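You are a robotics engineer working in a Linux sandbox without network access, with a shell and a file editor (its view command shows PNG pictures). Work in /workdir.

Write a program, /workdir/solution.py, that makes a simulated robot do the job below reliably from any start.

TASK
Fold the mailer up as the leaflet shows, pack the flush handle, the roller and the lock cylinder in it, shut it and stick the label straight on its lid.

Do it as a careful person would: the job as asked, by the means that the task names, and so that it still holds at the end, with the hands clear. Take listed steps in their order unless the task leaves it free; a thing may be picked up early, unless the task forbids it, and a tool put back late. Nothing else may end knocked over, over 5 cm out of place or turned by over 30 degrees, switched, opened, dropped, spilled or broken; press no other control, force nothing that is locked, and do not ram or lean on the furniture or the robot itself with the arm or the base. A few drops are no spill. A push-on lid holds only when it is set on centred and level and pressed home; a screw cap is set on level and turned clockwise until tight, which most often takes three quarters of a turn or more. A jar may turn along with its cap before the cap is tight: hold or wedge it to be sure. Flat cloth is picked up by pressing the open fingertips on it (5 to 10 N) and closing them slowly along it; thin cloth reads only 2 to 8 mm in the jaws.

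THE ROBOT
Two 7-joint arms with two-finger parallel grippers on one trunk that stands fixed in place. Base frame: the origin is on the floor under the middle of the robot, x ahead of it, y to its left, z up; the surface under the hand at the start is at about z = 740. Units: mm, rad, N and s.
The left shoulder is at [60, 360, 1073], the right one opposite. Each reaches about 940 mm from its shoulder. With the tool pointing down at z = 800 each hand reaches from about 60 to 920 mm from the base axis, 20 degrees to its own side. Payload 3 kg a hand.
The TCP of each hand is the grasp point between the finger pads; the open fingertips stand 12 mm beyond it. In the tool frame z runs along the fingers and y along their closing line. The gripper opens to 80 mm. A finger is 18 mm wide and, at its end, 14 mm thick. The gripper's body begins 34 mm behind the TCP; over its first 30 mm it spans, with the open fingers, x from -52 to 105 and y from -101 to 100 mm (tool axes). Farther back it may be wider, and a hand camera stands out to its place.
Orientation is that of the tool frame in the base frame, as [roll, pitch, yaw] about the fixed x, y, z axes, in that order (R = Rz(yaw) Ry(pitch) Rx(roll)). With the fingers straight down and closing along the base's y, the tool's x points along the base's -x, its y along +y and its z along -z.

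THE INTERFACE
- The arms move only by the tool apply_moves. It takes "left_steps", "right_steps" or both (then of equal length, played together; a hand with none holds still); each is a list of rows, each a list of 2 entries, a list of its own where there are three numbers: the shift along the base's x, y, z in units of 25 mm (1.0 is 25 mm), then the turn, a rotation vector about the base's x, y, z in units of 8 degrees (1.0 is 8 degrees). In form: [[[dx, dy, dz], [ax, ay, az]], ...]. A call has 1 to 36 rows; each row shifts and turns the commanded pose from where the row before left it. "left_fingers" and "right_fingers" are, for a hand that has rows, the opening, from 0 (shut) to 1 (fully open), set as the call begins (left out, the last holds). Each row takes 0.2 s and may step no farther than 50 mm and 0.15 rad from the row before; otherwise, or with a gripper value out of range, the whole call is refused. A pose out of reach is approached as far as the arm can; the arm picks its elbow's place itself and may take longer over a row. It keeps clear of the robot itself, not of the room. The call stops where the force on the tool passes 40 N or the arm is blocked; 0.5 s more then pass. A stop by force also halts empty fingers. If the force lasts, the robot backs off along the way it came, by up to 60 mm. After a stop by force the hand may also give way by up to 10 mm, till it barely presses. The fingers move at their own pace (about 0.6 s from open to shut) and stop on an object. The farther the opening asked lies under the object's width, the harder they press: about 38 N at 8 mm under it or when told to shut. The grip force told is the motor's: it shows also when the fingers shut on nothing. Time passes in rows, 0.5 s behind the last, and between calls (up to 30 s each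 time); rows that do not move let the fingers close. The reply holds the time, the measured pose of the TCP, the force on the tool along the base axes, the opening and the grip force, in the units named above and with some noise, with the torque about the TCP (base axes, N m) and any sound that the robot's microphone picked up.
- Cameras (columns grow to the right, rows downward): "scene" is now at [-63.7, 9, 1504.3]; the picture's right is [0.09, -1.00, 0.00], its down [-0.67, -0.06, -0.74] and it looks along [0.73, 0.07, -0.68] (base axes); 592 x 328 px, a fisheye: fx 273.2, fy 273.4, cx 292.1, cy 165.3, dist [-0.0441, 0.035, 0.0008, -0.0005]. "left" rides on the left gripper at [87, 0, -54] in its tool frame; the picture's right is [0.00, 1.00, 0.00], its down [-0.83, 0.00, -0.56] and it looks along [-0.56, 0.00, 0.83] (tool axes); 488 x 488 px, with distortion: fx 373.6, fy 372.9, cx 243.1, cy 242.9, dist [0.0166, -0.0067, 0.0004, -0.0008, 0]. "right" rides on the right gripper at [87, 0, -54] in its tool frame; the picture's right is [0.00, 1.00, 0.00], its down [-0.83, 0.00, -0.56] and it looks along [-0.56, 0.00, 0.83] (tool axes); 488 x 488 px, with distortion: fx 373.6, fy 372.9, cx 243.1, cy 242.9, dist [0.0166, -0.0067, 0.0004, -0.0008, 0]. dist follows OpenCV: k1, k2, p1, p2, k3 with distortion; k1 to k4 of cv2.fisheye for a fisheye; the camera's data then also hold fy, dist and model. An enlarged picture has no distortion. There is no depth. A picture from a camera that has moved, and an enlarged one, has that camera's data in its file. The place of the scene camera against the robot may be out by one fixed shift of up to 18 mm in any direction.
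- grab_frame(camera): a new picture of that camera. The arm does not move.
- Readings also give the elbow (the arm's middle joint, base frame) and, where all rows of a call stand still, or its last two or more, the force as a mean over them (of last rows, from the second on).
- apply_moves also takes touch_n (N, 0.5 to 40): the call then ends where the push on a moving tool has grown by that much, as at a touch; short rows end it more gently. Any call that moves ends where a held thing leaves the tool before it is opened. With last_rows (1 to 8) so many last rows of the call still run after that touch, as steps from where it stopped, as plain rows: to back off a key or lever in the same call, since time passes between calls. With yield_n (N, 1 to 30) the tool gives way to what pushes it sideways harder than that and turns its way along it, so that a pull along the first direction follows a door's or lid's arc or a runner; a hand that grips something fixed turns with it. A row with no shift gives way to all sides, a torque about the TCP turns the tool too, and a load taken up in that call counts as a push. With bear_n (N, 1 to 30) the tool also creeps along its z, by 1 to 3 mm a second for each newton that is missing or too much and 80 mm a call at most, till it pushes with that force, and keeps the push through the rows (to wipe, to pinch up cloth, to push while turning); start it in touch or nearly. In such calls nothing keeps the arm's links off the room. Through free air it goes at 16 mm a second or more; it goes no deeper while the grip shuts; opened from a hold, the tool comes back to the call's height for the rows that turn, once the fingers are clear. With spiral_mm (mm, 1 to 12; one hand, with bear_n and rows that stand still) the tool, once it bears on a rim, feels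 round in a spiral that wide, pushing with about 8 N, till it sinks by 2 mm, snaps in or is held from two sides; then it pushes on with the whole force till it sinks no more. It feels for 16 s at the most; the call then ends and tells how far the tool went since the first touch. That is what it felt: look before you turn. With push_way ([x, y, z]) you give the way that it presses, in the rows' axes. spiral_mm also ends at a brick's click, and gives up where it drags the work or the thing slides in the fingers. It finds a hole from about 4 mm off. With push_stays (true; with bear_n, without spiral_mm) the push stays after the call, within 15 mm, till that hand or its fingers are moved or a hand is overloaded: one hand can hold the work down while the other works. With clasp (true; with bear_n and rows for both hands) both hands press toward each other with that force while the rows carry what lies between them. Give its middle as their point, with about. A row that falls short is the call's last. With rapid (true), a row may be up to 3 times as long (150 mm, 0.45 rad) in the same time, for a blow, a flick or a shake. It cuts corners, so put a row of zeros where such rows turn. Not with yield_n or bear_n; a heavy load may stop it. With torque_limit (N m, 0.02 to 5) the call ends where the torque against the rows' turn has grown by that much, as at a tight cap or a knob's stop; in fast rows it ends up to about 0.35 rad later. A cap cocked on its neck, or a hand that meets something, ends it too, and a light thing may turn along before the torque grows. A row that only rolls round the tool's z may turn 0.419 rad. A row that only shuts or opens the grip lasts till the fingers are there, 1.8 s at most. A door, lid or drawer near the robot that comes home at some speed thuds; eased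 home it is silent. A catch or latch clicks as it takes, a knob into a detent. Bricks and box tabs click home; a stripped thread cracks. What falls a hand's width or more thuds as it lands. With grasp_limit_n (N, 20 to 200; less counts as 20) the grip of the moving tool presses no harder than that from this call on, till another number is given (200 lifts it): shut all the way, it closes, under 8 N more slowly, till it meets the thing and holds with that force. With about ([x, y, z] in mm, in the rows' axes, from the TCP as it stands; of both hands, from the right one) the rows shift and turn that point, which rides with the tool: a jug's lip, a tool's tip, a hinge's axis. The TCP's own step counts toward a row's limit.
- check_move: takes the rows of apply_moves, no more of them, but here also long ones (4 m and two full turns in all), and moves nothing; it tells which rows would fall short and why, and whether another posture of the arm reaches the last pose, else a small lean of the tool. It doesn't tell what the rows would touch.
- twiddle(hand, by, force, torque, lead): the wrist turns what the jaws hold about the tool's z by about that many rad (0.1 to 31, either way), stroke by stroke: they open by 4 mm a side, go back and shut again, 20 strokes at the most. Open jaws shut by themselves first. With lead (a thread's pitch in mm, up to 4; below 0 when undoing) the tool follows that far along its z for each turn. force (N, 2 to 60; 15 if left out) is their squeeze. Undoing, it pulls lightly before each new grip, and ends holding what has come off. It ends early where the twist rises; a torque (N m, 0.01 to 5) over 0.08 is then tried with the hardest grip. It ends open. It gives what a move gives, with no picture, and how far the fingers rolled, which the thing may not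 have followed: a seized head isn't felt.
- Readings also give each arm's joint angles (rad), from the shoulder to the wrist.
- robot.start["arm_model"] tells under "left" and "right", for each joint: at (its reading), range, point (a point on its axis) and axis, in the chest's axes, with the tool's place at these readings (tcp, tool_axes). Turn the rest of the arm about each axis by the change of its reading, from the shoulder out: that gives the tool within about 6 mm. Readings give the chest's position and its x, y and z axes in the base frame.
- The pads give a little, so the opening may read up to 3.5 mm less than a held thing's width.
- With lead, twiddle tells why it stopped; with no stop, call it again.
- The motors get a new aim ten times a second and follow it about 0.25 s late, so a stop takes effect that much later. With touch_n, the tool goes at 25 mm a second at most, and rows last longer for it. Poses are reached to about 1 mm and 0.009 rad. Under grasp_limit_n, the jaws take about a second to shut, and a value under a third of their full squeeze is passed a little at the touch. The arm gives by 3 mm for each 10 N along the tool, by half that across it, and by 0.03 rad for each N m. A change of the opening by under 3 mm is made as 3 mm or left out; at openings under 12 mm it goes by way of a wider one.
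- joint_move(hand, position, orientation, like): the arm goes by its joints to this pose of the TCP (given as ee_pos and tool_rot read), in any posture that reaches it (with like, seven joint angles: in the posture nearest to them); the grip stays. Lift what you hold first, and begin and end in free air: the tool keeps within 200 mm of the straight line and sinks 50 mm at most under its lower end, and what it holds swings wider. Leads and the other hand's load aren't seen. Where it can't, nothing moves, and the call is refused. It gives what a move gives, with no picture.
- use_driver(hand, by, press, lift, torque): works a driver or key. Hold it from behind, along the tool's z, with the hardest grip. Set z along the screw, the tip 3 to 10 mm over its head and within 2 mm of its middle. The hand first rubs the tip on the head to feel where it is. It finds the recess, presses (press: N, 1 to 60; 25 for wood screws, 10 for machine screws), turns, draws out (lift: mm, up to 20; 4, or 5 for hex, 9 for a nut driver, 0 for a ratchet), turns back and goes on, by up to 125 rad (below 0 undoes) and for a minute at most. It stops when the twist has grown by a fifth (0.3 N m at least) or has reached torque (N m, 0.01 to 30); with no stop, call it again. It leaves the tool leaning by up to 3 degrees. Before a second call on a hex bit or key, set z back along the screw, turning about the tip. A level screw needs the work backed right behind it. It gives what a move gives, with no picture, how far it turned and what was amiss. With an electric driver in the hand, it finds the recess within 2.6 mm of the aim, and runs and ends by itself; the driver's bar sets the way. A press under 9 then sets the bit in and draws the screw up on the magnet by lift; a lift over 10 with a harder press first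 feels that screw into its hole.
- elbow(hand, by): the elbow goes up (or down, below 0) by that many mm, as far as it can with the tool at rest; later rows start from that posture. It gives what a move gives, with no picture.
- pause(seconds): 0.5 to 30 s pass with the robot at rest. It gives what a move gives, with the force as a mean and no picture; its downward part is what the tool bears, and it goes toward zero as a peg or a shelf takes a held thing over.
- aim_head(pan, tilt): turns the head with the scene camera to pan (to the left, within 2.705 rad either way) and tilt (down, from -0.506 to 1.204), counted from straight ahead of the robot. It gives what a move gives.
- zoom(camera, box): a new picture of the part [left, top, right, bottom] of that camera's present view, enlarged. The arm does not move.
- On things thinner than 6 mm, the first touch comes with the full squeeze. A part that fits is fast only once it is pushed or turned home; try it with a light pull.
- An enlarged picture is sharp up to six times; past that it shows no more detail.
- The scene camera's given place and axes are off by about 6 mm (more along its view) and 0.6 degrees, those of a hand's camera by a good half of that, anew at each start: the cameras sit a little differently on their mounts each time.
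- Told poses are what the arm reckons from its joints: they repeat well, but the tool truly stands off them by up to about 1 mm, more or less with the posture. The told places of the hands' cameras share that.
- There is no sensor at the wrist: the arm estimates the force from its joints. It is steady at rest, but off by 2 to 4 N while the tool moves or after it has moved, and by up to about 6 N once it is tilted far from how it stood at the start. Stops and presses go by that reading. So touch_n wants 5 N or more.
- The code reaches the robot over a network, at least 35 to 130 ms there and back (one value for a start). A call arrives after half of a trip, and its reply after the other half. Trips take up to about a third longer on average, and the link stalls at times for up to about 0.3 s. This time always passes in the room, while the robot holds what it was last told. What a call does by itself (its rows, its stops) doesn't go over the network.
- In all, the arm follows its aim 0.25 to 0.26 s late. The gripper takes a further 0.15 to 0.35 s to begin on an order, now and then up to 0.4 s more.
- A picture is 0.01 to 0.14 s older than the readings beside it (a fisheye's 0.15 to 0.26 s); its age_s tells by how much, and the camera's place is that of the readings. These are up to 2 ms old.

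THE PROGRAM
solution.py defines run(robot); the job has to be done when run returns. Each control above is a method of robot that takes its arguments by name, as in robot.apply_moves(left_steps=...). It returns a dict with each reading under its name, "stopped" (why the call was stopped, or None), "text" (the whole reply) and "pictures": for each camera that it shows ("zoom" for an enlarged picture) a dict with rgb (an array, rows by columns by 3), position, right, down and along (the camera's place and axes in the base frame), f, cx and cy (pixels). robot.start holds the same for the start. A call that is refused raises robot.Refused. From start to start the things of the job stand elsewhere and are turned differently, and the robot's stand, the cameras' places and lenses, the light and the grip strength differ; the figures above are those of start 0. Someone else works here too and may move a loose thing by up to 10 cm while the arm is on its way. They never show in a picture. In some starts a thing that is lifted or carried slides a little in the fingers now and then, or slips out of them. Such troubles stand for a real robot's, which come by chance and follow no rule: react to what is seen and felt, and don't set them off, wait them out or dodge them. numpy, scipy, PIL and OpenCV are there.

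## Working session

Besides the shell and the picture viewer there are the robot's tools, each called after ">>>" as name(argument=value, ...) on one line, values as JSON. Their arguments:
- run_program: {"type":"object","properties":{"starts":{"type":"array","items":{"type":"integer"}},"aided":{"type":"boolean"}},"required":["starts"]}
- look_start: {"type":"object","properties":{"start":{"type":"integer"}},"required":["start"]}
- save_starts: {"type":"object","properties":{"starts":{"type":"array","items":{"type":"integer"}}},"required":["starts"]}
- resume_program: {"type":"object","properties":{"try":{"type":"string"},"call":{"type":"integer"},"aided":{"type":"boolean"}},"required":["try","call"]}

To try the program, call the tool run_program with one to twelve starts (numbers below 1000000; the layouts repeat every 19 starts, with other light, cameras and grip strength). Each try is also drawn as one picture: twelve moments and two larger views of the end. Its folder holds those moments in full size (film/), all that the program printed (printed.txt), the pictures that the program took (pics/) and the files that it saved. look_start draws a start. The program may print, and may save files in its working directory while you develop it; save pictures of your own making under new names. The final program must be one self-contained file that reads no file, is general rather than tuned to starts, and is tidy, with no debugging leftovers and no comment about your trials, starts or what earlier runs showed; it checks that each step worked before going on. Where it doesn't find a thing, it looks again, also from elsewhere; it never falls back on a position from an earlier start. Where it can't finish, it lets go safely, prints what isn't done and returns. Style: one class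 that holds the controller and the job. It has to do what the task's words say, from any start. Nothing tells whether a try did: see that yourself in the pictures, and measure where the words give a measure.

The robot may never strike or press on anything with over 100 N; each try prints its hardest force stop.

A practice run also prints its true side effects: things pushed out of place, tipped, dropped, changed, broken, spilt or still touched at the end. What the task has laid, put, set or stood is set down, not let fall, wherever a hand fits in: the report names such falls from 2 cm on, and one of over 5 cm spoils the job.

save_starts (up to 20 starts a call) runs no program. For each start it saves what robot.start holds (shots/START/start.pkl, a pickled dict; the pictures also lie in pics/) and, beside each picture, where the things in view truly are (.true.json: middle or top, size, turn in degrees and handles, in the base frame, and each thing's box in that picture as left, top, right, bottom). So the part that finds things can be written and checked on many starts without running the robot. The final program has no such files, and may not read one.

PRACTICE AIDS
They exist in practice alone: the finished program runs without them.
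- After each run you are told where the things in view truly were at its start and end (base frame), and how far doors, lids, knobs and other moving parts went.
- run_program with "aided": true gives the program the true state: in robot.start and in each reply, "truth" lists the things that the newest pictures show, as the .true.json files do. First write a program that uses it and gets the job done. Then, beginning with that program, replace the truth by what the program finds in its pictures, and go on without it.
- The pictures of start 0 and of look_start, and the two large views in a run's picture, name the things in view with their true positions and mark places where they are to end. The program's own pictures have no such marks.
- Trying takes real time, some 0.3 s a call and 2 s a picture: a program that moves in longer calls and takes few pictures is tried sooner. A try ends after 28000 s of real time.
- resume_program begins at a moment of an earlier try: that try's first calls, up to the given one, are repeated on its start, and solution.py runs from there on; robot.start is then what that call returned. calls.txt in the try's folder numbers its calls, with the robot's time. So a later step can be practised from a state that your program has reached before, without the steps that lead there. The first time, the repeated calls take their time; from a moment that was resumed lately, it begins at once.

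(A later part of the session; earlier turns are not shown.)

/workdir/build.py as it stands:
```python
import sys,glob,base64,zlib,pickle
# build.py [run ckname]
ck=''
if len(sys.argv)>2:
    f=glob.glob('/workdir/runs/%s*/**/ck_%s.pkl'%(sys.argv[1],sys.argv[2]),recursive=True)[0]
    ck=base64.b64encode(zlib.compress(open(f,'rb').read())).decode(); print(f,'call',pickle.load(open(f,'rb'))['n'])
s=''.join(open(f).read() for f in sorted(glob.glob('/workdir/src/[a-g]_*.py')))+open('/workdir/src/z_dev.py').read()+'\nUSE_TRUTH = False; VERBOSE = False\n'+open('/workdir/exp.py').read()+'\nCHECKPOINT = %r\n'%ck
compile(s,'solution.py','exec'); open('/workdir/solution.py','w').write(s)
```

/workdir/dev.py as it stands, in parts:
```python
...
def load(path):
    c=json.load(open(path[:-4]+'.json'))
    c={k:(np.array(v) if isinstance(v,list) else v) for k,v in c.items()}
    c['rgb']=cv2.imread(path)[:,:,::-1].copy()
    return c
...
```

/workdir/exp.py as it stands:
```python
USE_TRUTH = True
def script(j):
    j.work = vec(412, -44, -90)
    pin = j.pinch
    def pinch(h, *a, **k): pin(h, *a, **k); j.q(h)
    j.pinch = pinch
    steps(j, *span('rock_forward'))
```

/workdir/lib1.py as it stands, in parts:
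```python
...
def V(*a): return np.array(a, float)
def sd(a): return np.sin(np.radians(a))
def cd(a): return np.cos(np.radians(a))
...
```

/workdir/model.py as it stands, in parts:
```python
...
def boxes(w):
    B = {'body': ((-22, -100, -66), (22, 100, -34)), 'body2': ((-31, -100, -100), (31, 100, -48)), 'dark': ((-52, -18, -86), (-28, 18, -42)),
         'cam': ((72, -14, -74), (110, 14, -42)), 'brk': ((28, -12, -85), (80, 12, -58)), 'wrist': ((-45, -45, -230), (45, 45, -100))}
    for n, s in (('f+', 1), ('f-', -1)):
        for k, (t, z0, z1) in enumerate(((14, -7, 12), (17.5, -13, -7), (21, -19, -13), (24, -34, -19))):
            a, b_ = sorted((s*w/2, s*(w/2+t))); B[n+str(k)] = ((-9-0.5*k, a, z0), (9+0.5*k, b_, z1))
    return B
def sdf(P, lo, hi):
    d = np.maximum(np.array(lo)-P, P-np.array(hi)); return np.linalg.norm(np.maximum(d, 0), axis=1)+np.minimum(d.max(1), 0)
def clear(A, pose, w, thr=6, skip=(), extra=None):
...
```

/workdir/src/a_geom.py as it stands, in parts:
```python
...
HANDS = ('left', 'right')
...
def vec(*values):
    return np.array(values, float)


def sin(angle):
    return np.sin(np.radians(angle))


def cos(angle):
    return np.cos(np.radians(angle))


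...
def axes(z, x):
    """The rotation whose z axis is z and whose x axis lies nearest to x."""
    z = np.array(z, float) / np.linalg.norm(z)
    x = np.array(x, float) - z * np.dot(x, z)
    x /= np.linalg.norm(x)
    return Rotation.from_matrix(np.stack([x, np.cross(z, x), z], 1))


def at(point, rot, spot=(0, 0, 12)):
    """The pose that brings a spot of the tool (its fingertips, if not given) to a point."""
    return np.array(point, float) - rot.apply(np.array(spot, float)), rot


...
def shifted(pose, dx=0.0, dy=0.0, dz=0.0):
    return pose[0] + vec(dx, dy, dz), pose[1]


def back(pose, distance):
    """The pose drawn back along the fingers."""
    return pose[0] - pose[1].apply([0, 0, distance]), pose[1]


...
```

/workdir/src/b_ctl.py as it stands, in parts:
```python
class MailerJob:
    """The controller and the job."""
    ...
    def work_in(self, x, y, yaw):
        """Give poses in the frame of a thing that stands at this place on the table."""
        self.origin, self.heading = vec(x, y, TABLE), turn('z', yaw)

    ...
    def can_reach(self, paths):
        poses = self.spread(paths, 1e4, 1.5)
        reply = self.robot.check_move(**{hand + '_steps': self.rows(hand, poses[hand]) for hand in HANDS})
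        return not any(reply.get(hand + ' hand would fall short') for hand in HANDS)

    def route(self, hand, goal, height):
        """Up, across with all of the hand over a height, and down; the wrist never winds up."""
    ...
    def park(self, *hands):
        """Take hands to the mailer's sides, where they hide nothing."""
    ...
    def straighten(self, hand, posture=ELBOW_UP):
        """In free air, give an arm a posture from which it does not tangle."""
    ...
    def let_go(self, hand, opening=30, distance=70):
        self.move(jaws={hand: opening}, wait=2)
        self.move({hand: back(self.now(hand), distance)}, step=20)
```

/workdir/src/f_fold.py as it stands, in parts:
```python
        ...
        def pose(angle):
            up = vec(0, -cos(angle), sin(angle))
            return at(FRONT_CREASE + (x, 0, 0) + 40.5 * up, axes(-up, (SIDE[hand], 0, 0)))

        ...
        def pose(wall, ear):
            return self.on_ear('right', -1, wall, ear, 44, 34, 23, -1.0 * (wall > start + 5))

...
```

```bash
cd /workdir; head -22 runs/081_start8/printed.txt | cut -c1-200; ls runs/081_start8; cat model.py | head -80
```

```text
rock_forward @129 t=184
  [145] look moved[-2.  0.  0.] err[-1.2 -0.7  0.1]  Ltop=5(+0) Linner=86(+3) Rinner=85(-1)
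raise_back_ears @145 t=234
  [159] look moved[ 2.2 -3.3 -0.1] err[-0.9 -0.1  0.3]  
  q right [0.2 0.5 0.2 2.2 0.  0.8 0.4] el[ 284  299 1303] F1 | [0.2 0.5 0.2 2.2 0.1 0.8 0.3] el[ 284 -294 1301] F2 t280.8
  [175] look moved[ 0.9  0.1 -0.3] err[-0.9 -0.6  0.3]  Lbe=86(+1)
bend_front_wall @175 t=312
  q left [ 0.4  0.6  0.7  2.2 -1.6  0.9  0.8] el[ 256  214 1290] F4 | [-0.1 -0.2 -0.1  2.6 -0.   0.8 -0.2] el[  75 -370 1399] F0 t319.2
  [188] look moved[-0.1 -1.4 -0.3] err[-1.3 -0.8  0.3]  Rbe=87(+1)
fold_front @188 t=362
  q left [ 0.2  0.3  0.4  2.6  0.7  0.1 -0.1] el[ 223  288 1346] F1 | [-0.1 -0.2 -0.1  2.6 -0.   0.8 -0.2] el[  75 -370 1399] F1 t367.9
  q right [ 0.2  0.3  0.4  2.6  0.7  0.1 -0.1] el[ 223  288 1346] F1 | [ 0.5  0.2  0.1  2.7  2.6  0.3 -3.6] el[ 184 -287 1366] F1 t375.0
  [203] look moved[-1.  2.  0.] err[-0.7 -1.  -0. ]  front=84(+0) Linner=73(+13)
  q right [ 0.2  0.3  0.4  2.6  0.7  0.1 -0.1] el[ 224  288 1346] F0 | [-1.1 -0.7  2.1  2.8  1.6  0.5  1. ] el[  23 -125 1297] F2 t426.7
  [217] look moved[0.7 1.  0. ] err[-0.9 -1.7  0. ]  
  q right [-0.  -0.2  0.1  2.6  0.   0.8  0. ] el[  68  356 1399] F1 | [ 0.3  0.3  0.2  2.7  1.   0.2 -0.6] el[ 211 -305 1357] F1 t464.7
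  q left [-1.5 -0.4  2.5  2.7  1.1  0.2  1.5] el[  90  164 1332] F0 | [ 0.3  0.3  0.2  2.7  1.   0.2 -0.6] el[ 211 -305 1357] F0 t472.4
  [232] look moved[-1. -2.  0.] err[-0.4 -1.3  0.4]  Rfe=80(+0) Rinner=71(+14)
fold_sides @232 t=500
  q left [0.2 0.8 0.3 1.7 0.2 1.3 0.3] el[ 331  271 1233] F3 | [ 0.3  0.3  0.2  2.7  1.   0.2 -0.6] el[ 211 -305 1357] F1 t507.0
  [242] look moved[ 0.4  1.3 -0.4] err[-0.9 -0.4  0.4]  back=24(+0)
  q left [0.3 0.9 0.2 1.6 0.2 1.6 0.4] el[ 338  264 1215] F2 | [ 0.3  0.3  0.2  2.7  1.   0.2 -0.6] el[ 211 -305 1357] F1 t531.2
calls.txt
ck_bend_front_wall.pkl
ck_end.pkl
ck_fold_front.pkl
ck_fold_sides.pkl
ck_raise_back_ears.pkl
ck_rock_forward.pkl
film
film.png
look_145.pkl
look_159.pkl
look_175.pkl
look_188.pkl
look_203.pkl
look_217.pkl
look_232.pkl
look_242.pkl
look_272.pkl
look_305.pkl
pics
printed.txt
solution.py
import numpy as np, cv2
exec(open('/workdir/lib1.py').read())
def sym(p): return p+[(-x, y) for x, y in p[::-1]]
# name: (parent, hinge point, hinge axis (positive folds up), polygon)
PAN = {'base': (None, None, None, sym([(108.3, -56.5), (108.3, 56.5)])),
 'front': ('base', (0, -56.5), (-1, 0), sym([(104.8, -56.5), (104.8, -115)])),
 'back': ('base', (0, 56.5), (1, 0), sym([(104.8, 56.5), (104.8, 115.5)])),
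 'lid': ('back', (0, 115.5), (1, 0), sym([(97, 115.5), (97, 225)])),
 'tuck': ('lid', (0, 225), (1, 0), sym([(91.5, 225), (91.5, 255), (75, 277)]))}
for S, s in (('L', -1), ('R', 1)):
    m = lambda p: [(s*x, y) for x, y in p]
    ear = [(104.8, 58.5), (156, 58.5), (156, 97), (130, 111), (104.8, 112)]
    PAN[S+'be'] = ('back', (s*104.8, 0), (0, -s), m(ear))
    PAN[S+'fe'] = ('front', (s*104.8, 0), (0, -s), m([(x, -y) for x, y in ear]))
    PAN[S+'outer'] = ('base', (s*108.3, 0), (0, -s), m([(108.3, -57.5), (167.3, -57.5), (167.3, 57.5), (108.3, 57.5)]))
    PAN[S+'top'] = (S+'outer', (s*167.3, 0), (0, -s), m([(167.3, -55), (174.2, -55), (174.2, 55), (167.3, 55)]))
    PAN[S+'inner'] = (S+'top', (s*174.2, 0), (0, -s), m([(174.2, -53), (231, -51), (231, 51), (174.2, 53)]))
    PAN[S+'wing'] = ('lid', (s*97, 0), (0, -s), m([(97, 118), (146, 163), (146, 200), (97, 218)]))
def tf(name, A):
    par, p, ax, _ = PAN[name]
    if par is None: return Rot.identity(), np.zeros(3)
    R0, t0 = tf(par, A); p = V(*p, 1.5); R = Rot.from_rotvec(np.radians(A.get(name, 0))*V(*ax, 0))
    return R0*R, t0+R0.apply(p-R.apply(p))
def _grid(poly):
    P = np.array(poly, np.float32); lo, hi = P.min(0), P.max(0)
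    g = np.stack(np.meshgrid(np.arange(lo[0], hi[0], 4), np.arange(lo[1], hi[1], 4)), -1).reshape(-1, 2)
    g = g[[cv2.pointPolygonTest(P, (float(a), float(b)), False) >= 0 for a, b in g]]
    e = np.concatenate([np.linspace(P[i], P[(i+1) % len(P)], int(np.linalg.norm(P[i]-P[(i+1) % len(P)])/2)+2) for i in range(len(P))])
    g = np.concatenate([g, e]); return np.c_[g, np.full(len(g), 1.5)]
GRID = {n: _grid(v[3]) for n, v in PAN.items()}
def boxes(w):
    B = {'body': ((-22, -100, -66), (22, 100, -34)), 'body2': ((-31, -100, -100), (31, 100, -48)), 'dark': ((-52, -18, -86), (-28, 18, -42)),
         'cam': ((72, -14, -74), (110, 14, -42)), 'brk': ((28, -12, -85), (80, 12, -58)), 'wrist': ((-45, -45, -230), (45, 45, -100))}
    for n, s in (('f+', 1), ('f-', -1)):
        for k, (t, z0, z1) in enumerate(((14, -7, 12), (17.5, -13, -7), (21, -19, -13), (24, -34, -19))):
            a, b_ = sorted((s*w/2, s*(w/2+t))); B[n+str(k)] = ((-9-0.5*k, a, z0), (9+0.5*k, b_, z1))
    return B
def sdf(P, lo, hi):
    d = np.maximum(np.array(lo)-P, P-np.array(hi)); return np.linalg.norm(np.maximum(d, 0), axis=1)+np.minimum(d.max(1), 0)
def clear(A, pose, w, thr=6, skip=(), extra=None):
    out = {}; B = boxes(w); Ri = pose[1].inv()
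    pts = {n: (lambda R, t: R.apply(GRID[n])+t)(*tf(n, A)) for n in PAN}
    pts.update(extra or {})
    for n, P in pts.items():
        P = Ri.apply(P-pose[0])
        for k, (lo, hi) in B.items():
            if k[0] == 'f' and n in skip: continue
            d = sdf(P, lo, hi).min()-1.5
            if d < thr and d < out.get(n, (99,))[0]: out[n] = (d, k)
    for k, (lo, hi) in B.items():
        C = np.array([[x, y, z] for x in (lo[0], hi[0]) for y in (lo[1], hi[1]) for z in (lo[2], hi[2])])
        d = (pose[1].apply(C)+pose[0])[:, 2].min()
        if d < thr and d < out.get('table', (99,))[0]: out['table'] = (d, k)
    return out
def sweep(tag, items, **kw):
    worst = {}
    for lab, A, pose, w in items:
        for n, (d, k) in clear(A, pose, w, **kw).items():
            if d < worst.get(n, (99,))[0]: worst[n] = (d, k, lab)
    print(tag, ' '.join('%s:%.0f(%s@%s)' % (n, *v) for n, v in worst.items()) or 'clear')
def draw(A, hands, name='v/a.png', sc=1.2):
    ims = []
    for i, j, sx in ((0, 1, 1), (0, 2, 1), (1, 2, 1)):
        im = np.full((520, 560, 3), 255, np.uint8); f = lambda P: np.c_[280+sc*P[:, i], (330 if j == 1 else 460)-sc*P[:, j]].astype(np.int32)
        for n in PAN:
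            R, t = tf(n, A); cv2.polylines(im, [f(R.apply([(*p, 1.5) for p in PAN[n][3]])+t)], True, (30, 90, 160), 1, cv2.LINE_AA)
        for (pose, w), col in zip(hands, ((200, 60, 0), (0, 140, 0))):
            for lo, hi in boxes(w).values():
                C = np.array([[x, y, z] for x in (lo[0], hi[0]) for y in (lo[1], hi[1]) for z in (lo[2], hi[2])])
                cv2.polylines(im, [cv2.convexHull(f(pose[1].apply(C)+pose[0]))], True, col, 1, cv2.LINE_AA)
        ims.append(im)
    cv2.imwrite(name, np.hstack(ims))
```

View /workdir/runs/081_start8/film.png

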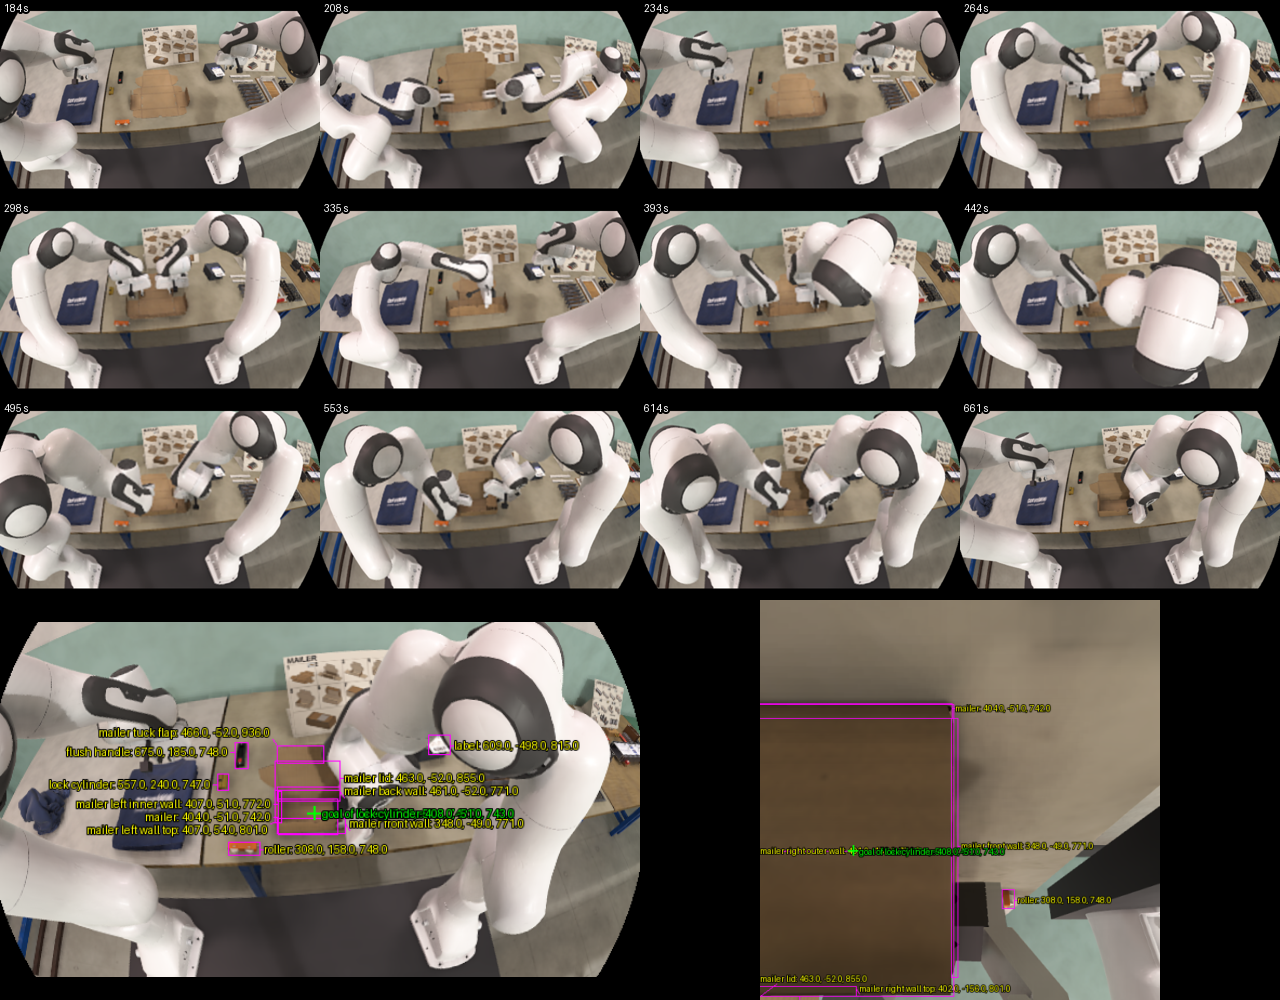

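```bash
cd /workdir && for r in 064 066 067 069 070; do echo "== $r"; awk '/^def main/,0' runs/${r}_start10/solution.py | cut -c1-260; done; cut -c1-190 runs/066_start10/printed.txt | tail -22; cut -c1-190 runs/067_start10/printed.txt;  cut -c1-190 runs/070_start10/printed.txt
```

```text
== 064
def main(b):
    b.o = V(493, -66, 740); b.M = E('z', -92)
    b.go(left=(V(-140, -8, 150), E('y', -20)*RX)); b.go(left=(V(-140, 20, 260), E('y', -20)*RY('left', -1)))
    fold_tuck(b, 'left')
    lam = b.T['mailer lid']['now']
    b.go(left=up(b.now('left'), 10, (-120, 0, 0)))
    fold_wing(b, 'left', lam)
== 066
def main(b):
    b.o = V(493, -66, 740); b.M = E('z', -92)
    b.T.update({'roller': dict(centre=[372, 156], yaw=122), 'lock cylinder': dict(centre=[467, 181], yaw=-46), 'flush handle': dict(centre=[750, 133], yaw=94)})
    let_go(b, 'right', 24, 70); b.go(right=park('right'), left=up(b.now('left'), 60, (-60, 0, 0)))
    pick(b, 'roller'); place(b, at((54, 4, 19), RX), 34)
    pick(b, 'lock cylinder', True, tip=4); place(b, at((0, -28, 19), RX), 68)
    pick(b, 'flush handle', g=20); place(b, at((-48, 7, 26), E('x', 13)*RY('left', -1)), 38)
    b.ang('packed', ('left', 'scene'))
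    for n in ('roller', 'lock cylinder', 'flush handle'): print(n, b.M.inv().apply(V(*b.T[n]['centre'])-b.o), b.T[n].get('yaw'), b.T[n].get('tilt'))
    b.frame(False); lam = b.T['mailer lid']['now']
    G = front_hold('left', 45, 52, 0)
    b.go(left=back(G, 75), w={'left': 24}); b.go(left=G, step=20); b.go(hold=2, w={'left': 0})
    fold_wing(b, 'right', lam)
    b.go(right=up(b.now('right'), 100))
    raise_lid(b, 'right', lam)
    let_go(b, 'left', 24, 70); b.go(left=[up(b.now('left'), 0, (0, -40, 0)), (V(-260, -20, 120), E('z', -90)*RY('left', 1)*E('y', 0))][:1]+[(V(-230, -20, 110), RY('left', -1))])
    b.frame(); 
    shut(b, 'right', b.T['mailer lid']['now'], b.T['mailer tuck flap']['now'])
== 067
def main(b):
    b.o = V(496, -66, 740); b.M = E('z', -92); h = 'right'; C = ('scene', 'left'); b.strict = False
    def P(l, d=55, w=80, pitch=0):
        R = pitched(h, pitch); f = R.apply([0, 1, 0])[1] < 0
        return at(lid_pt(l, d, -1.5, 20), R, (0, -w/2 if f else w/2, 12))
    p = b.now(h); print(p[0], P(67, 55, 58.5, 18)[0])
    b.go(right=[P(68, 55, 80, 12), P(69, 55, 80, 0)], w={h: 80}, hold=2); b.st('open'); b.ang('open', C)
    for l in (75, 82, 88):
        b.go(right=P(l), step=4, hold=1); b.st('l', heard(b.r)); b.ang('l', C)
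    b.go(right=[up(P(91), -1)], step=3, hold=3); b.st('91', heard(b.r)); b.ang('91', C)
    b.go(right=up(b.now(h), 60), step=10); b.ang('free', C)
    b.go(right=park(h)); b.robot.pause(seconds=20); b.ang('later', C)
== 069
def main(b):
    b.o = V(656, -441, 740); b.M = E('z', -95); h = 'right'; b.strict = False
    R = pitched(h, 90-38)
    G = at((0, -34, 75), R)
    b.go(right=up(back(G, 50), 80), w={h: 36}); b.go(right=back(G, 50)); b.go(right=G, step=10, hold=1); b.ang('open', ('right',))
    b.go(hold=4, w={h: 0}); b.st('pinch'); b.ang('pinch', ('right',)); lab(b)
    for dy, dz in ((1, 12), (6, 30), (18, 55), (30, 90), (30, 140)):
        b.go(right=up(G, dz, (0, dy, 0)), step=6, hold=1); b.st('up'); b.ang('up', ('right',)); lab(b)
    b.o = V(489, -64, 740); b.M = E('z', -92)
    b.go(right=at((20, -32, 160), R), left=cam_pose((20, 0, 130), (1, 0, -0.35), 270, (0, -1, 0))); b.ang('over', ('left', 'scene', 'right')); lab(b)
== 070
def main(b):
    b.o = V(489, -64, 740); b.M = E('z', -92); h = 'right'; b.strict = False
    R = pitched(h, 90-38); C = ('left',)
    def P(hh): return at((20, 46-80+0.41*hh, 60.5+hh), R)
    b.go(right=P(62), left=cam_pose((20, 0, 75), (1, 0, -0.4), 250, (0, -1, 0)))
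    for hh in (52, 35, 22, 13):
        b.go(right=P(hh), step=5, hold=1); b.st('h'); b.ang('h', C); lab(b)
    b.go(right=at((20, -28.7, 73.5), R, (0, 8*np.sign(R.apply([0,1,0])[2])*-1, 12)), w={h: 16}, hold=3); b.ang('open', C); lab(b)
    b.go(right=up(b.now(h), 0, (0, -12, 0)), step=3, hold=1); b.st('b'); b.ang('b', C); lab(b)
    b.go(right=up(b.now(h), 0, (0, -25, 0)), step=5, hold=1); b.st('b'); b.ang('b', C); lab(b)
    b.go(right=back(b.now(h), 50)); b.ang('b', C); lab(b)
w l p[-46. -58.  50.] e[-1.2 -0.  -1.6] F[-3.7 -0.1  1.9] o2.8 | r p[118.  85. 127.] e[1.1 0.  0.1] F[1.4 1.7 0.5] o0.0  
  [43] w: Rwing=81 @[-3.  -0.1  2. ] yaw+2.0 tilt0
w l p[-46. -58.  50.] e[-1.  -0.5 -1.6] F[-4.1 -0.9  1.7] o2.8 | r p[ 62.  81. 127.] e[ 0.1 -0.6  0.5] F[0.5 2.  2. ] o0.0  
  [45] w: Rwing=148 lid=-54 @[-2.  -1.1  1. ] yaw+1.0 tilt0
  [50] rest: Rwing=88 Rfe=90 @[ 0.1 -2.   1. ] yaw+0.0 tilt0
behind l p[-46. -58.  50.] e[-0.6 -0.8 -1.6] F[-1.3 -1.5  0.3] o2.8 | r p[ 46. 169. 106.] e[ 0.2 -0.1 -0.4] F[-0.6  1.   1.3] o0.0  
up l p[-46. -59.  50.] e[-0.7 -1.  -1.6] F[-1.9 -3.3 -1.4] o2.8 | r p[ 48.  68. 165.] e[ 0.6  0.7 -0.3] F[-0.1  3.4 -0.4] o0.0  
  [56] up: tuck=59 lid=1 @[ 0.1 -3.   2. ] yaw+0.0 tilt0
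  [59] rest: lid=-14 @[ 0.1 -3.   1. ] yaw+0.0 tilt0
  [63] frame: lid=-16 Lwing=86 @[ 0.1 -3.   1. ] yaw+0.0 tilt0
grip l p[-231.  -17.  109.] e[-0.9 -0.1 -1.1] F[ 0.  -0.6  0.9] o23.6 | r p[ 21.  33. 144.] e[ 0.9 -0.1  0.3] F[ 0.  -0.6  2. ] o66.0  
  [68] grip: tuck=100 lid=12 @[0. 0. 1.] yaw+0.0 tilt0
30 l p[-231.  -17.  109.] e[-0.8 -0.1 -1.1] F[ 0.3 -1.4  1.1] o23.6 | r p[ 21.   8. 130.] e[ 1.1 -0.6  0.2] F[-1.8 -1.6  1.2] o66.0  
  [71] 30:  @[-0.  1.  1.] yaw+0.0 tilt0
50 l p[-231.  -17.  109.] e[-0.9 -0.2 -1.1] F[ 0.  -0.7  2.1] o23.6 | r p[ 21. -13. 110.] e[ 1.  -0.4  0.9] F[-0.   0.1  1.8] o66.0  
  [74] 50: lid=49 Lwing=88 @[-0.  1.  1.] yaw+0.0 tilt0
sq l p[-231.  -17.  109.] e[-0.9 -0.2 -1.1] F[-0.2 -0.6  2.1] o23.6 | r p[ 21. -10. 108.] e[ 0.8 -0.1  0.5] F[ 1.  -2.1  3.1] o59.5  
  [77] sq: tuck=107 @[-0.1  4.   1. ] yaw+0.0 tilt0
60 l p[-231.  -17.  109.] e[-0.9 -0.1 -1.1] F[-0.2 -0.7  2. ] o23.6 | r p[ 20. -17.  96.] e[0.1 0.1 1. ] F[0.9 1.3 2.5] o59.5  
  [80] 60: tuck=104 lid=60 @[-1.2  6.   1. ] yaw+0.0 tilt0
67 l p[-231.  -17.  109.] e[-0.9 -0.1 -1. ] F[-0.5 -0.   1.6] o23.6 | r p[ 21. -21.  87.] e[0.6 0.3 0.6] F[ 2.2 -0.7  4.4] o58.9  
  [83] 67: lid=67 @[-0.2  6.   1. ] yaw+0.0 tilt0
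[ 20.7 -26.7  86.7] [ 20.  -25.1  85.7]
open l p[-231.  -23.  109.] e[-0.   0.1 -0.1] F[ 0.3 -0.6  1.4] o23.6 | r p[ 20. -35.  92.] e[ 0.2 -0.4 -1.2] F[ 0.7  0.1 -1.7] o79.7  
  [3] open: tuck=103 lid=69 front=90 Router=90 Lwing=88 Ltop=88 Louter=90 @[-0.8 -7.   1. ] yaw+0.0 tilt0
l l p[-231.  -23.  109.] e[ 0.   0.  -0.1] F[ 0.3 -0.5  1.4] o23.6 | r p[ 20. -36.  89.] e[0.1 0.7 1.1] F[1.7 0.2 2.8] o79.7  
  [6] l:  @[-0.8 -7.   1. ] yaw+0.0 tilt0
l l p[-231.  -23.  109.] e[ 0.   0.  -0.1] F[ 0.3 -0.6  1.4] o23.6 | r p[ 20. -38.  82.] e[0.2 0.2 0.7] F[ 1.5 -1.   4.1] o79.7  
  [9] l: lid=79 tuck=99 @[-0.8 -7.   1. ] yaw+0.0 tilt0
l l p[-231.  -23.  109.] e[0. 0. 0.] F[ 0.3 -0.5  1.4] o23.6 | r p[ 20. -38.  77.] e[-0.1  0.1  1. ] F[1.1 0.7 4.7] o79.7  
  [12] l: lid=85 tuck=94 @[-0.8 -7.   1. ] yaw+0.0 tilt0
91 l p[-231.  -23.  109.] e[ 0.   0.  -0.1] F[ 0.3 -0.5  1.3] o23.6 | r p[ 20. -39.  73.] e[ 0.2 -0.   1.2] F[ 0.2 -0.4  3.8] o79.7  
  [15] 91: lid=90 tuck=89 @[-0.8 -7.   1. ] yaw+0.0 tilt0
  [18] free: Rtop=86 @[-0.8 -7.   1. ] yaw+0.0 tilt0
  [21] later:  @[-0.8 -7.   1. ] yaw+0.0 tilt0
h l p[-125.   42.  133.] e[ 0.6 -0.2  0.1] F[-0.1 -0.3 -0.1] o23.6 | r p[ 20. -22. 120.] e[-0.   0.5 -0.1] F[2.1 1.4 1.2] o0.3  
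  [3] h: lid=90 Ltop=88 tuck=89 front=89 Rtop=86 Lwing=89 Louter=90 Linner=91 Rwing=89 back=91 Rinner=93 Router=90 Lfe=90 @[1. 0. 1.] yaw+0.0 tilt0
   label [20.4 16.7 90. ] -92.0 39 [76.0, 90.0, 0.0] [802.0, 858.0]
h l p[-125.   42.  133.] e[ 0.7 -0.2  0.1] F[-0.1 -0.2  0. ] o23.6 | r p[ 20. -29. 103.] e[ 0.3 -0.1 -0.2] F[0.9 0.4 1.6] o0.3  
  [5] h:  @[1. 0. 1.] yaw+0.0 tilt0
   label [20.5 13.7 82. ] -92.0 24 [76.0, 90.0, 0.0] [802.0, 841.0]
h l p[-125.   42.  133.] e[ 0.7 -0.2  0.1] F[-0.1 -0.2  0. ] o23.6 | r p[ 20. -34.  90.] e[0.4 0.5 0.2] F[1.7 1.2 0.9] o0.3  
  [7] h:  @[1. 0. 1.] yaw+0.0 tilt0
   label [20.6 10.7 75. ] -92.0 12 [76.0, 90.0, 0.0] [802.0, 828.0]
h l p[-125.   42.  133.] e[ 0.7 -0.2  0.1] F[-0.1 -0.2 -0.1] o23.6 | r p[ 20. -38.  81.] e[ 0.3 -0.1  0.6] F[1.8 0.7 0.5] o0.3  
  [9] h:  @[ 1.1 -4.   1. ] yaw+0.0 tilt0
   label [20.8  6.7 70. ] -92.0 1 [76.0, 90.0, 0.0] [801.0, 820.0]
  [11] open:  @[ 0.1 -2.   1. ] yaw+0.0 tilt0
   label [19.8  6.7 70. ] -92.0 3 [76.0, 90.0, 0.0] [801.0, 819.0]
b l p[-125.   42.  133.] e[ 0.7 -0.2  0.1] F[-0.2 -0.2 -0.1] o23.6 | r p[ 20. -45.  87.] e[-0.1  0.3  0. ] F[ 0.8  0.1 -0.5] o16.1  
  [13] b:  @[ 0.1 -3.   1. ] yaw-1.0 tilt0
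   label [19.8  4.7 61. ] -92.0 1 [76.0, 90.0, 0.0] [800.0, 802.0]
b l p[-125.   42.  133.] e[ 0.7 -0.2  0.1] F[ 0.2 -0.1  0.7] o23.6 | r p[ 20. -70.  87.] e[0.  0.4 0.1] F[0.9 1.3 0.5] o16.1  
  [15] b:  @[ 0.1 -3.   1. ] yaw-1.0 tilt0
   label [19.8  4.7 61. ] -92.0 1 [76.0, 90.0, 0.0] [800.0, 802.0]
  [17] b:  @[ 0.1 -3.   1. ] yaw-1.0 tilt0
   label [19.8  4.7 61. ] -92.0 1 [76.0, 90.0, 0.0] [800.0, 802.0]
```

```bash
cd /workdir && cat > t.py <<'E'
exec(open('/workdir/model.py').read())
A=dict(front=90,back=90,lid=90,tuck=90,**{S+n:90 for S in 'LR' for n in ('be','fe','outer','top','inner','wing')})
def rot(beta,s,t):
    u=V(0,-cd(t),sd(t)); e=V(s,0,0); return axes(-(cd(beta)*u+sd(beta)*e), -cd(beta)*e+sd(beta)*u)
g=np.array([(x,y,z) for x in np.arange(-60,61,4) for y in np.arange(-21,97,4) for z in np.arange(2,75,4) if abs(x)>57 or y<-19 or z>72])
def clr(pose,w):
    P=pose[1].inv().apply(g-pose[0]); o={}
    for k,(lo,hi) in boxes(w).items():
        d=sdf(P,lo,hi).min()
        if d<o.get('feeder',(99,))[0]: o['feeder']=(round(d,1),k)
        C=np.array([[x,y,z] for x in (lo[0],hi[0]) for y in (lo[1],hi[1]) for z in (lo[2],hi[2])]); d=(pose[1].apply(C)+pose[0])[:,2].min()
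        if d<o.get('table',(99,))[0]: o['table']=(round(d,1),k)
    return o
for beta in (0,30,45,55,65,75):
    for r in (11,13):
        G=at((0,-22.5-r*cd(38),75+r*sd(38)),rot(beta,-1,38)); print('pick',beta,r,clr(G,46),clr(G,0))
    for t,h in ((38,13),(38,17),(50,16),(60,16)):
        R=rot(beta,-1,t); P=at((10,46.7-82.5+0.33*h,60.5+h),R); n=V(0,sd(t),cd(t))
        print('   lay',t,h,{k:(round(v[0]),v[1]) for k,v in clear(A,P,0,thr=12).items()})
E
python3 t.py
```

```text
pick 0 11 {'feeder': (np.float64(24.4), 'f+0'), 'table': (np.float64(31.3), 'body')} {'feeder': (np.float64(12.8), 'f-0'), 'table': (np.float64(31.3), 'body')}
pick 0 13 {'feeder': (np.float64(25.9), 'f+0'), 'table': (np.float64(32.5), 'body')} {'feeder': (np.float64(14.8), 'f-0'), 'table': (np.float64(32.5), 'body')}
   lay 38 13 {'front': (10, 'f+1'), 'lid': (1, 'f+0'), 'tuck': (8, 'f+0')}
   lay 38 17 {'lid': (5, 'f+0'), 'tuck': (12, 'f+0')}
   lay 50 16 {'lid': (6, 'f+0')}
   lay 60 16 {'lid': (8, 'f+0')}
pick 30 11 {'feeder': (np.float64(20.8), 'f+0'), 'table': (np.float64(20.7), 'body')} {'feeder': (np.float64(8.3), 'f+0'), 'table': (np.float64(20.7), 'body')}
pick 30 13 {'feeder': (np.float64(22.4), 'f+0'), 'table': (np.float64(22.0), 'body')} {'feeder': (np.float64(10.3), 'f-0'), 'table': (np.float64(22.0), 'body')}
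   lay 38 13 {'front': (6, 'f+2'), 'lid': (-1, 'f+0'), 'tuck': (5, 'f+1')}
   lay 38 17 {'front': (10, 'f+2'), 'lid': (2, 'f+0'), 'tuck': (9, 'f+1')}
   lay 50 16 {'lid': (2, 'f+0')}
   lay 60 16 {'lid': (4, 'f+0'), 'tuck': (12, 'f+0')}
pick 45 11 {'feeder': (np.float64(19.5), 'f+0'), 'table': (np.float64(13.4), 'body')} {'feeder': (np.float64(6.6), 'f+0'), 'table': (np.float64(13.4), 'body')}
pick 45 13 {'feeder': (np.float64(21.0), 'f+0'), 'table': (np.float64(14.7), 'body')} {'feeder': (np.float64(8.6), 'f-0'), 'table': (np.float64(14.7), 'body')}
   lay 38 13 {'front': (2, 'f+3'), 'lid': (-2, 'f+0'), 'tuck': (2, 'f+2'), 'table': (5, 'body')}
   lay 38 17 {'front': (6, 'body'), 'lid': (1, 'f+0'), 'tuck': (6, 'f+2'), 'table': (9, 'body')}
   lay 50 16 {'front': (10, 'f+2'), 'lid': (1, 'f+0'), 'tuck': (8, 'dark')}
   lay 60 16 {'front': (12, 'dark'), 'lid': (2, 'f+0'), 'tuck': (9, 'dark')}
pick 55 11 {'feeder': (np.float64(12.2), 'dark'), 'table': (np.float64(8.1), 'body')} {'feeder': (np.float64(5.5), 'f-0'), 'table': (np.float64(8.1), 'body')}
pick 55 13 {'feeder': (np.float64(13.3), 'dark'), 'table': (np.float64(9.4), 'body')} {'feeder': (np.float64(7.5), 'f+0'), 'table': (np.float64(9.4), 'body')}
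   lay 38 13 {'front': (-4, 'body'), 'lid': (-6, 'dark'), 'tuck': (-1, 'body'), 'Lfe': (10, 'dark'), 'Louter': (9, 'dark'), 'Ltop': (6, 'dark'), 'Linner': (6, 'dark'), 'Lwing': (5, 'dark'), 'table': (0, 'body')}
   lay 38 17 {'front': (-3, 'body'), 'lid': (-3, 'dark'), 'tuck': (-1, 'body'), 'Ltop': (9, 'dark'), 'Linner': (9, 'dark'), 'Lwing': (8, 'dark'), 'table': (4, 'body')}
   lay 50 16 {'front': (3, 'body'), 'lid': (-3, 'dark'), 'tuck': (5, 'body'), 'Lwing': (10, 'dark')}
   lay 60 16 {'front': (8, 'body'), 'lid': (-3, 'dark'), 'tuck': (8, 'dark')}
pick 65 11 {'feeder': (np.float64(5.0), 'dark'), 'table': (np.float64(1.3), 'body2')} {'feeder': (np.float64(4.6), 'f+0'), 'table': (np.float64(1.3), 'body2')}
pick 65 13 {'feeder': (np.float64(5.9), 'dark'), 'table': (np.float64(2.5), 'body2')} {'feeder': (np.float64(5.9), 'dark'), 'table': (np.float64(2.5), 'body2')}
   lay 38 13 {'front': (-12, 'body2'), 'lid': (-11, 'dark'), 'tuck': (-10, 'body2'), 'Lfe': (2, 'wrist'), 'Louter': (-2, 'wrist'), 'Ltop': (-1, 'wrist'), 'Linner': (-1, 'dark'), 'Lwing': (-4, 'dark'), 'table': (-7, 'body2')}
   lay 38 17 {'front': (-11, 'body2'), 'lid': (-9, 'body2'), 'tuck': (-9, 'body2'), 'Lfe': (3, 'wrist'), 'Louter': (-1, 'wrist'), 'Ltop': (-1, 'dark'), 'Linner': (-1, 'dark'), 'Lwing': (-2, 'dark'), 'table': (-3, 'body2')}
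   lay 50 16 {'front': (-6, 'body2'), 'lid': (-9, 'dark'), 'tuck': (-5, 'body2'), 'Lfe': (4, 'dark'), 'Louter': (1, 'wrist'), 'Ltop': (-1, 'dark'), 'Linner': (-1, 'dark'), 'Lwing': (-2, 'dark'), 'table': (10, 'body2')}
   lay 60 16 {'front': (-2, 'body2'), 'lid': (-10, 'dark'), 'tuck': (-2, 'body2'), 'Lfe': (6, 'dark'), 'Louter': (6, 'wrist'), 'Ltop': (1, 'dark'), 'Linner': (1, 'dark'), 'Lwing': (-1, 'dark')}
pick 75 11 {'feeder': (np.float64(-0.0), 'dark'), 'table': (np.float64(-5.9), 'body2')} {'feeder': (np.float64(-0.0), 'dark'), 'table': (np.float64(-5.9), 'body2')}
pick 75 13 {'feeder': (np.float64(-0.1), 'dark'), 'table': (np.float64(-4.7), 'body2')} {'feeder': (np.float64(-0.1), 'dark'), 'table': (np.float64(-4.7), 'body2')}
   lay 38 13 {'base': (9, 'body2'), 'front': (-23, 'body2'), 'lid': (-20, 'body2'), 'tuck': (-21, 'body2'), 'Lfe': (-3, 'wrist'), 'Louter': (-7, 'wrist'), 'Ltop': (-6, 'wrist'), 'Linner': (-5, 'body2'), 'Lwing': (-8, 'body2'), 'table': (-14, 'body2')}
   lay 38 17 {'base': (10, 'body2'), 'front': (-21, 'body2'), 'lid': (-19, 'body2'), 'tuck': (-19, 'body2'), 'Lfe': (-3, 'body2'), 'Louter': (-7, 'wrist'), 'Ltop': (-6, 'wrist'), 'Linner': (-5, 'body2'), 'Lwing': (-7, 'body2'), 'table': (-10, 'body2')}
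   lay 50 16 {'front': (-17, 'body2'), 'lid': (-15, 'body2'), 'tuck': (-15, 'body2'), 'Lfe': (-3, 'body2'), 'Louter': (-5, 'wrist'), 'Ltop': (-5, 'body2'), 'Linner': (-5, 'body2'), 'Lwing': (-3, 'body2'), 'table': (1, 'body2')}
   lay 60 16 {'front': (-12, 'body2'), 'lid': (-13, 'dark'), 'tuck': (-11, 'body2'), 'Lfe': (1, 'wrist'), 'Louter': (-4, 'wrist'), 'Ltop': (-3, 'wrist'), 'Linner': (-1, 'body2'), 'Lwing': (-2, 'dark')}
```

```bash
cd /workdir && python3 - <<'E'
import json
L=[]
for k in range(19):
    T={}
    for c in ('left','right','scene'): T.update({t['name']:t for t in json.load(open(f'/workdir/shots/{k}/pics/000_{c}.true.json'))['things']})
    L.append((round(T['label']['centre'][0]),round(T['label']['centre'][1]),T['label']['yaw']))
open('exp.py','w').write('''L=%r
def script(j):
    j.let_go('right', 24, 70); j.park(*HANDS)
    for h in HANDS: j.straighten(h)
    def rot(beta, t):
        u = vec(0, -cos(t), sin(t)); e = vec(1 if beta >= 0 else -1, 0, 0); b = abs(beta)
        return axes(-(cos(b) * u + sin(b) * e), -cos(b) * e + sin(b) * u)
    for k, lab in enumerate(L):
        j.work_in(*lab); out = []
        for t in (38, 58):
            for h, betas in (('right', (45, 25, -1, -25, -45)), ('left', (-25, -45))):
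                o = ''
                for b in betas:
                    G = at((0, -22.5 - 11 * cos(t), 75 + 11 * sin(t)), rot(b, t))
                    o += '#' if MailerJob.can_reach(j, {h: j.route(h, back(G, 40), 100) + [G, shifted(G, 0, 30, 90)]}) else '.'
                out.append(o)
        print(k, lab, ' '.join(out))
    for x in (405, 450, 510):
      for y in (-120, -40, 40):
        j.work_in(x, y, -90); out = []
        for t in (38, 58):
            for h, betas in (('right', (45, 25, -1, -25, -45)), ('left', (-25, -45))):
                o = ''
                for b in betas:
                    G = at((10, -33, 76), rot(b, t))
                    o += '#' if MailerJob.can_reach(j, {h: j.route(h, shifted(G, dz=60), 100) + [G, back(G, 50)]}) else '.'
                out.append(o)
        print('lay', x, y, ' '.join(out))
''' % L)
E
python3 build.py 081 end
```

```text
/workdir/runs/081_start8/ck_end.pkl call 305
```

>>> resume_program(try="081_start8", call=305, aided=true)

```text
start 8: the program ran to its end; ended at 690 s after 397 calls; force stops 0; side effects: none; picture: runs/082_start8/film.png
truly, at the start (base frame, mm): mailer middle [393.0, -132.0, 741.0], turned -101.0 degrees; flush handle middle [630.0, 128.0, 748.0], turned -118.0 degrees; mailer inside top [397.0, -133.0, 743.0], turned -101.0 degrees; roller middle [360.0, 135.0, 748.0], turned 61.0 degrees; lock cylinder middle [544.0, 58.0, 747.0], turned -77.0 degrees; label middle [609.0, -498.0, 815.0], turned -80.0 degrees; mailer right lid wing middle [538.0, -282.0, 741.0], turned to 0.0 degrees (shut 90.0, open 0.0); mailer right back ear middle [451.0, -276.0, 741.0], turned to 0.0 degrees (shut 90.0, open 0.0); mailer left lid wing middle [585.0, -50.0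, 741.0], turned to 0.0 degrees (shut 90.0, open 0.0); label feeder middle [646.0, -491.0, 777.0], turned -80.0 degrees; mailer right wall top middle [360.0, -300.0, 741.0], turned to 0.0 degrees (shut 90.0, open 0.0); mailer right outer wall middle [366.0, -267.0, 741.0], turned to 0.0 degrees (shut 90.0, open 0.0); mailer right inner wall middle [353.0, -331.0, 741.0], turned to 0.0 degrees (shut 90.0, open 0.0); mailer lid middle [560.0, -166.0, 741.0], turned to -0.0 degrees (shut 90.0, open 0.0); mailer left back ear middle [502.0, -22.0, 741.0], turned to 0.0 degrees (shut 90.0, open 0.0); mailer back wall middle [478.0, -149.0, 741.0], turned to -0.0 degrees (shut 90.0, open 0.0)
truly, at the end (base frame, mm): mailer middle [404.0, -51.0, 741.0], turned -91.0 degrees; flush handle middle [675.0, 185.0, 748.0], turned -180.0 degrees; mailer inside top [408.0, -51.0, 743.0], turned -91.0 degrees; roller middle [308.0, 158.0, 748.0], turned -97.0 degrees; lock cylinder middle [557.0, 240.0, 747.0], turned 0.0 degrees; label middle [609.0, -498.0, 815.0], turned -80.0 degrees; folded blue work t-shirt middle [508.0, 480.0, 769.0], turned -89.0 degrees; folded blue work t-shirt middle [503.0, 482.0, 749.0], turned -91.0 degrees; label feeder middle [646.0, -491.0, 777.0], turned -80.0 degrees; mailer right lid wing middle [460.0, -171.0, 856.0], turned to 1.1 degrees (shut 90.0, open 0.0); mailer left lid wing middle [467.0, 66.0, 856.0], turned to -1.2 degrees (shut 90.0, open 0.0); mailer left wall top middle [407.0, 54.0, 801.0], turned to 87.6 degrees (shut 90.0, open 0.0); mailer right wall top middle [402.0, -156.0, 801.0], turned to 86.0 degrees (shut 90.0, open 0.0); louvre slat middle [481.0, -745.0, 764.0], turned -90.0 degrees; mailer left outer wall middle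 [407.0, 58.0, 771.0], turned to 89.5 degrees (shut 90.0, open 0.0); louvre slat middle [451.0, -745.0, 764.0], turned -90.0 degrees
truly, parts that move: mailer right lid wing turns from 90 (shut) to 0 (open) degrees: 0 at the start, 0 to 1.3 on the way, 1.1 at the end; mailer right back ear turns from 90 (shut) to 0 (open) degrees: 0 at the start, 0 to 146.6 on the way, 89.5 at the end; mailer left lid wing turns from 90 (shut) to 0 (open) degrees: 0 at the start, -6.1 to 0.4 on the way, -1.2 at the end; mailer right wall top turns from 90 (shut) to 0 (open) degrees: 0 at the start, 0 to 86 on the way, 86 at the end; mailer right outer wall turns from 90 (shut) to 0 (open) degrees: 0 at the start, -6.6 to 90.4 on the way, 89.5 at the end; mailer right inner wall turns from 90 (shut) to 0 (open) degrees: 0 at the start, 0 to 131.5 on the way, 93.3 at the end; mailer lid turns from 90 (shut) to 0 (open) degrees: -0 at the start, -2 to 0.4 on the way, -1.1 at the end; mailer left back ear turns from 90 (shut) to 0 (open) degrees: 0 at the start, 0 to 144.7 on the way, 89.5 at the end
0 (359, -407, -96.0) ..... .. #.... .#
1 (480, -371, -82.0) ##.## .# ##### .#
2 (644, -455, -88.0) ##### .. ##### ..
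3 (354, -407, -86.0) #.... .. #.... ..
4 (499, -428, -59.0) ###.# .. ##### ..
5 (473, -422, -61.0) ###.# .. ##### ..
6 (478, -473, -118.0) ##### ## ##### ..
7 (602, -318, -97.0) ##### ## ##### ##
8 (609, -498, -80.0) ##### .. ##### ..
9 (399, -534, -117.0) #..## .. ##### ..
10 (656, -441, -95.0) ##### .. ##### ..
11 (414, -530, -71.0) ##... .. ###.# ..
12 (429, -385, -90.0) ##..# .. ##### .#
13 (405, -416, -93.0) ##... .. #.### .#
14 (406, -482, -69.0) ##... .. ###.. ..
15 (575, -399, -109.0) ##### ## ##### ##
16 (405, -501, -73.0) ##... .. ###.# ..
17 (481, -429, -72.0) ###.# .. ##### ..
18 (619, -436, -55.0) ####. .. ##### ..
lay 405 -120 #.### .. ##### ##
lay 405 -40 ..### .. ##### ##
lay 405 40 ..### #. ##### ##
lay 450 -120 #.### .. ##### ##
lay 450 -40 #.### .. ##### ##
lay 450 40 ..### .. ##### ##
lay 510 -120 #.### #. ##### ##
lay 510 -40 #.### #. ##### ##
lay 510 40 .#### ## ##### ##
```

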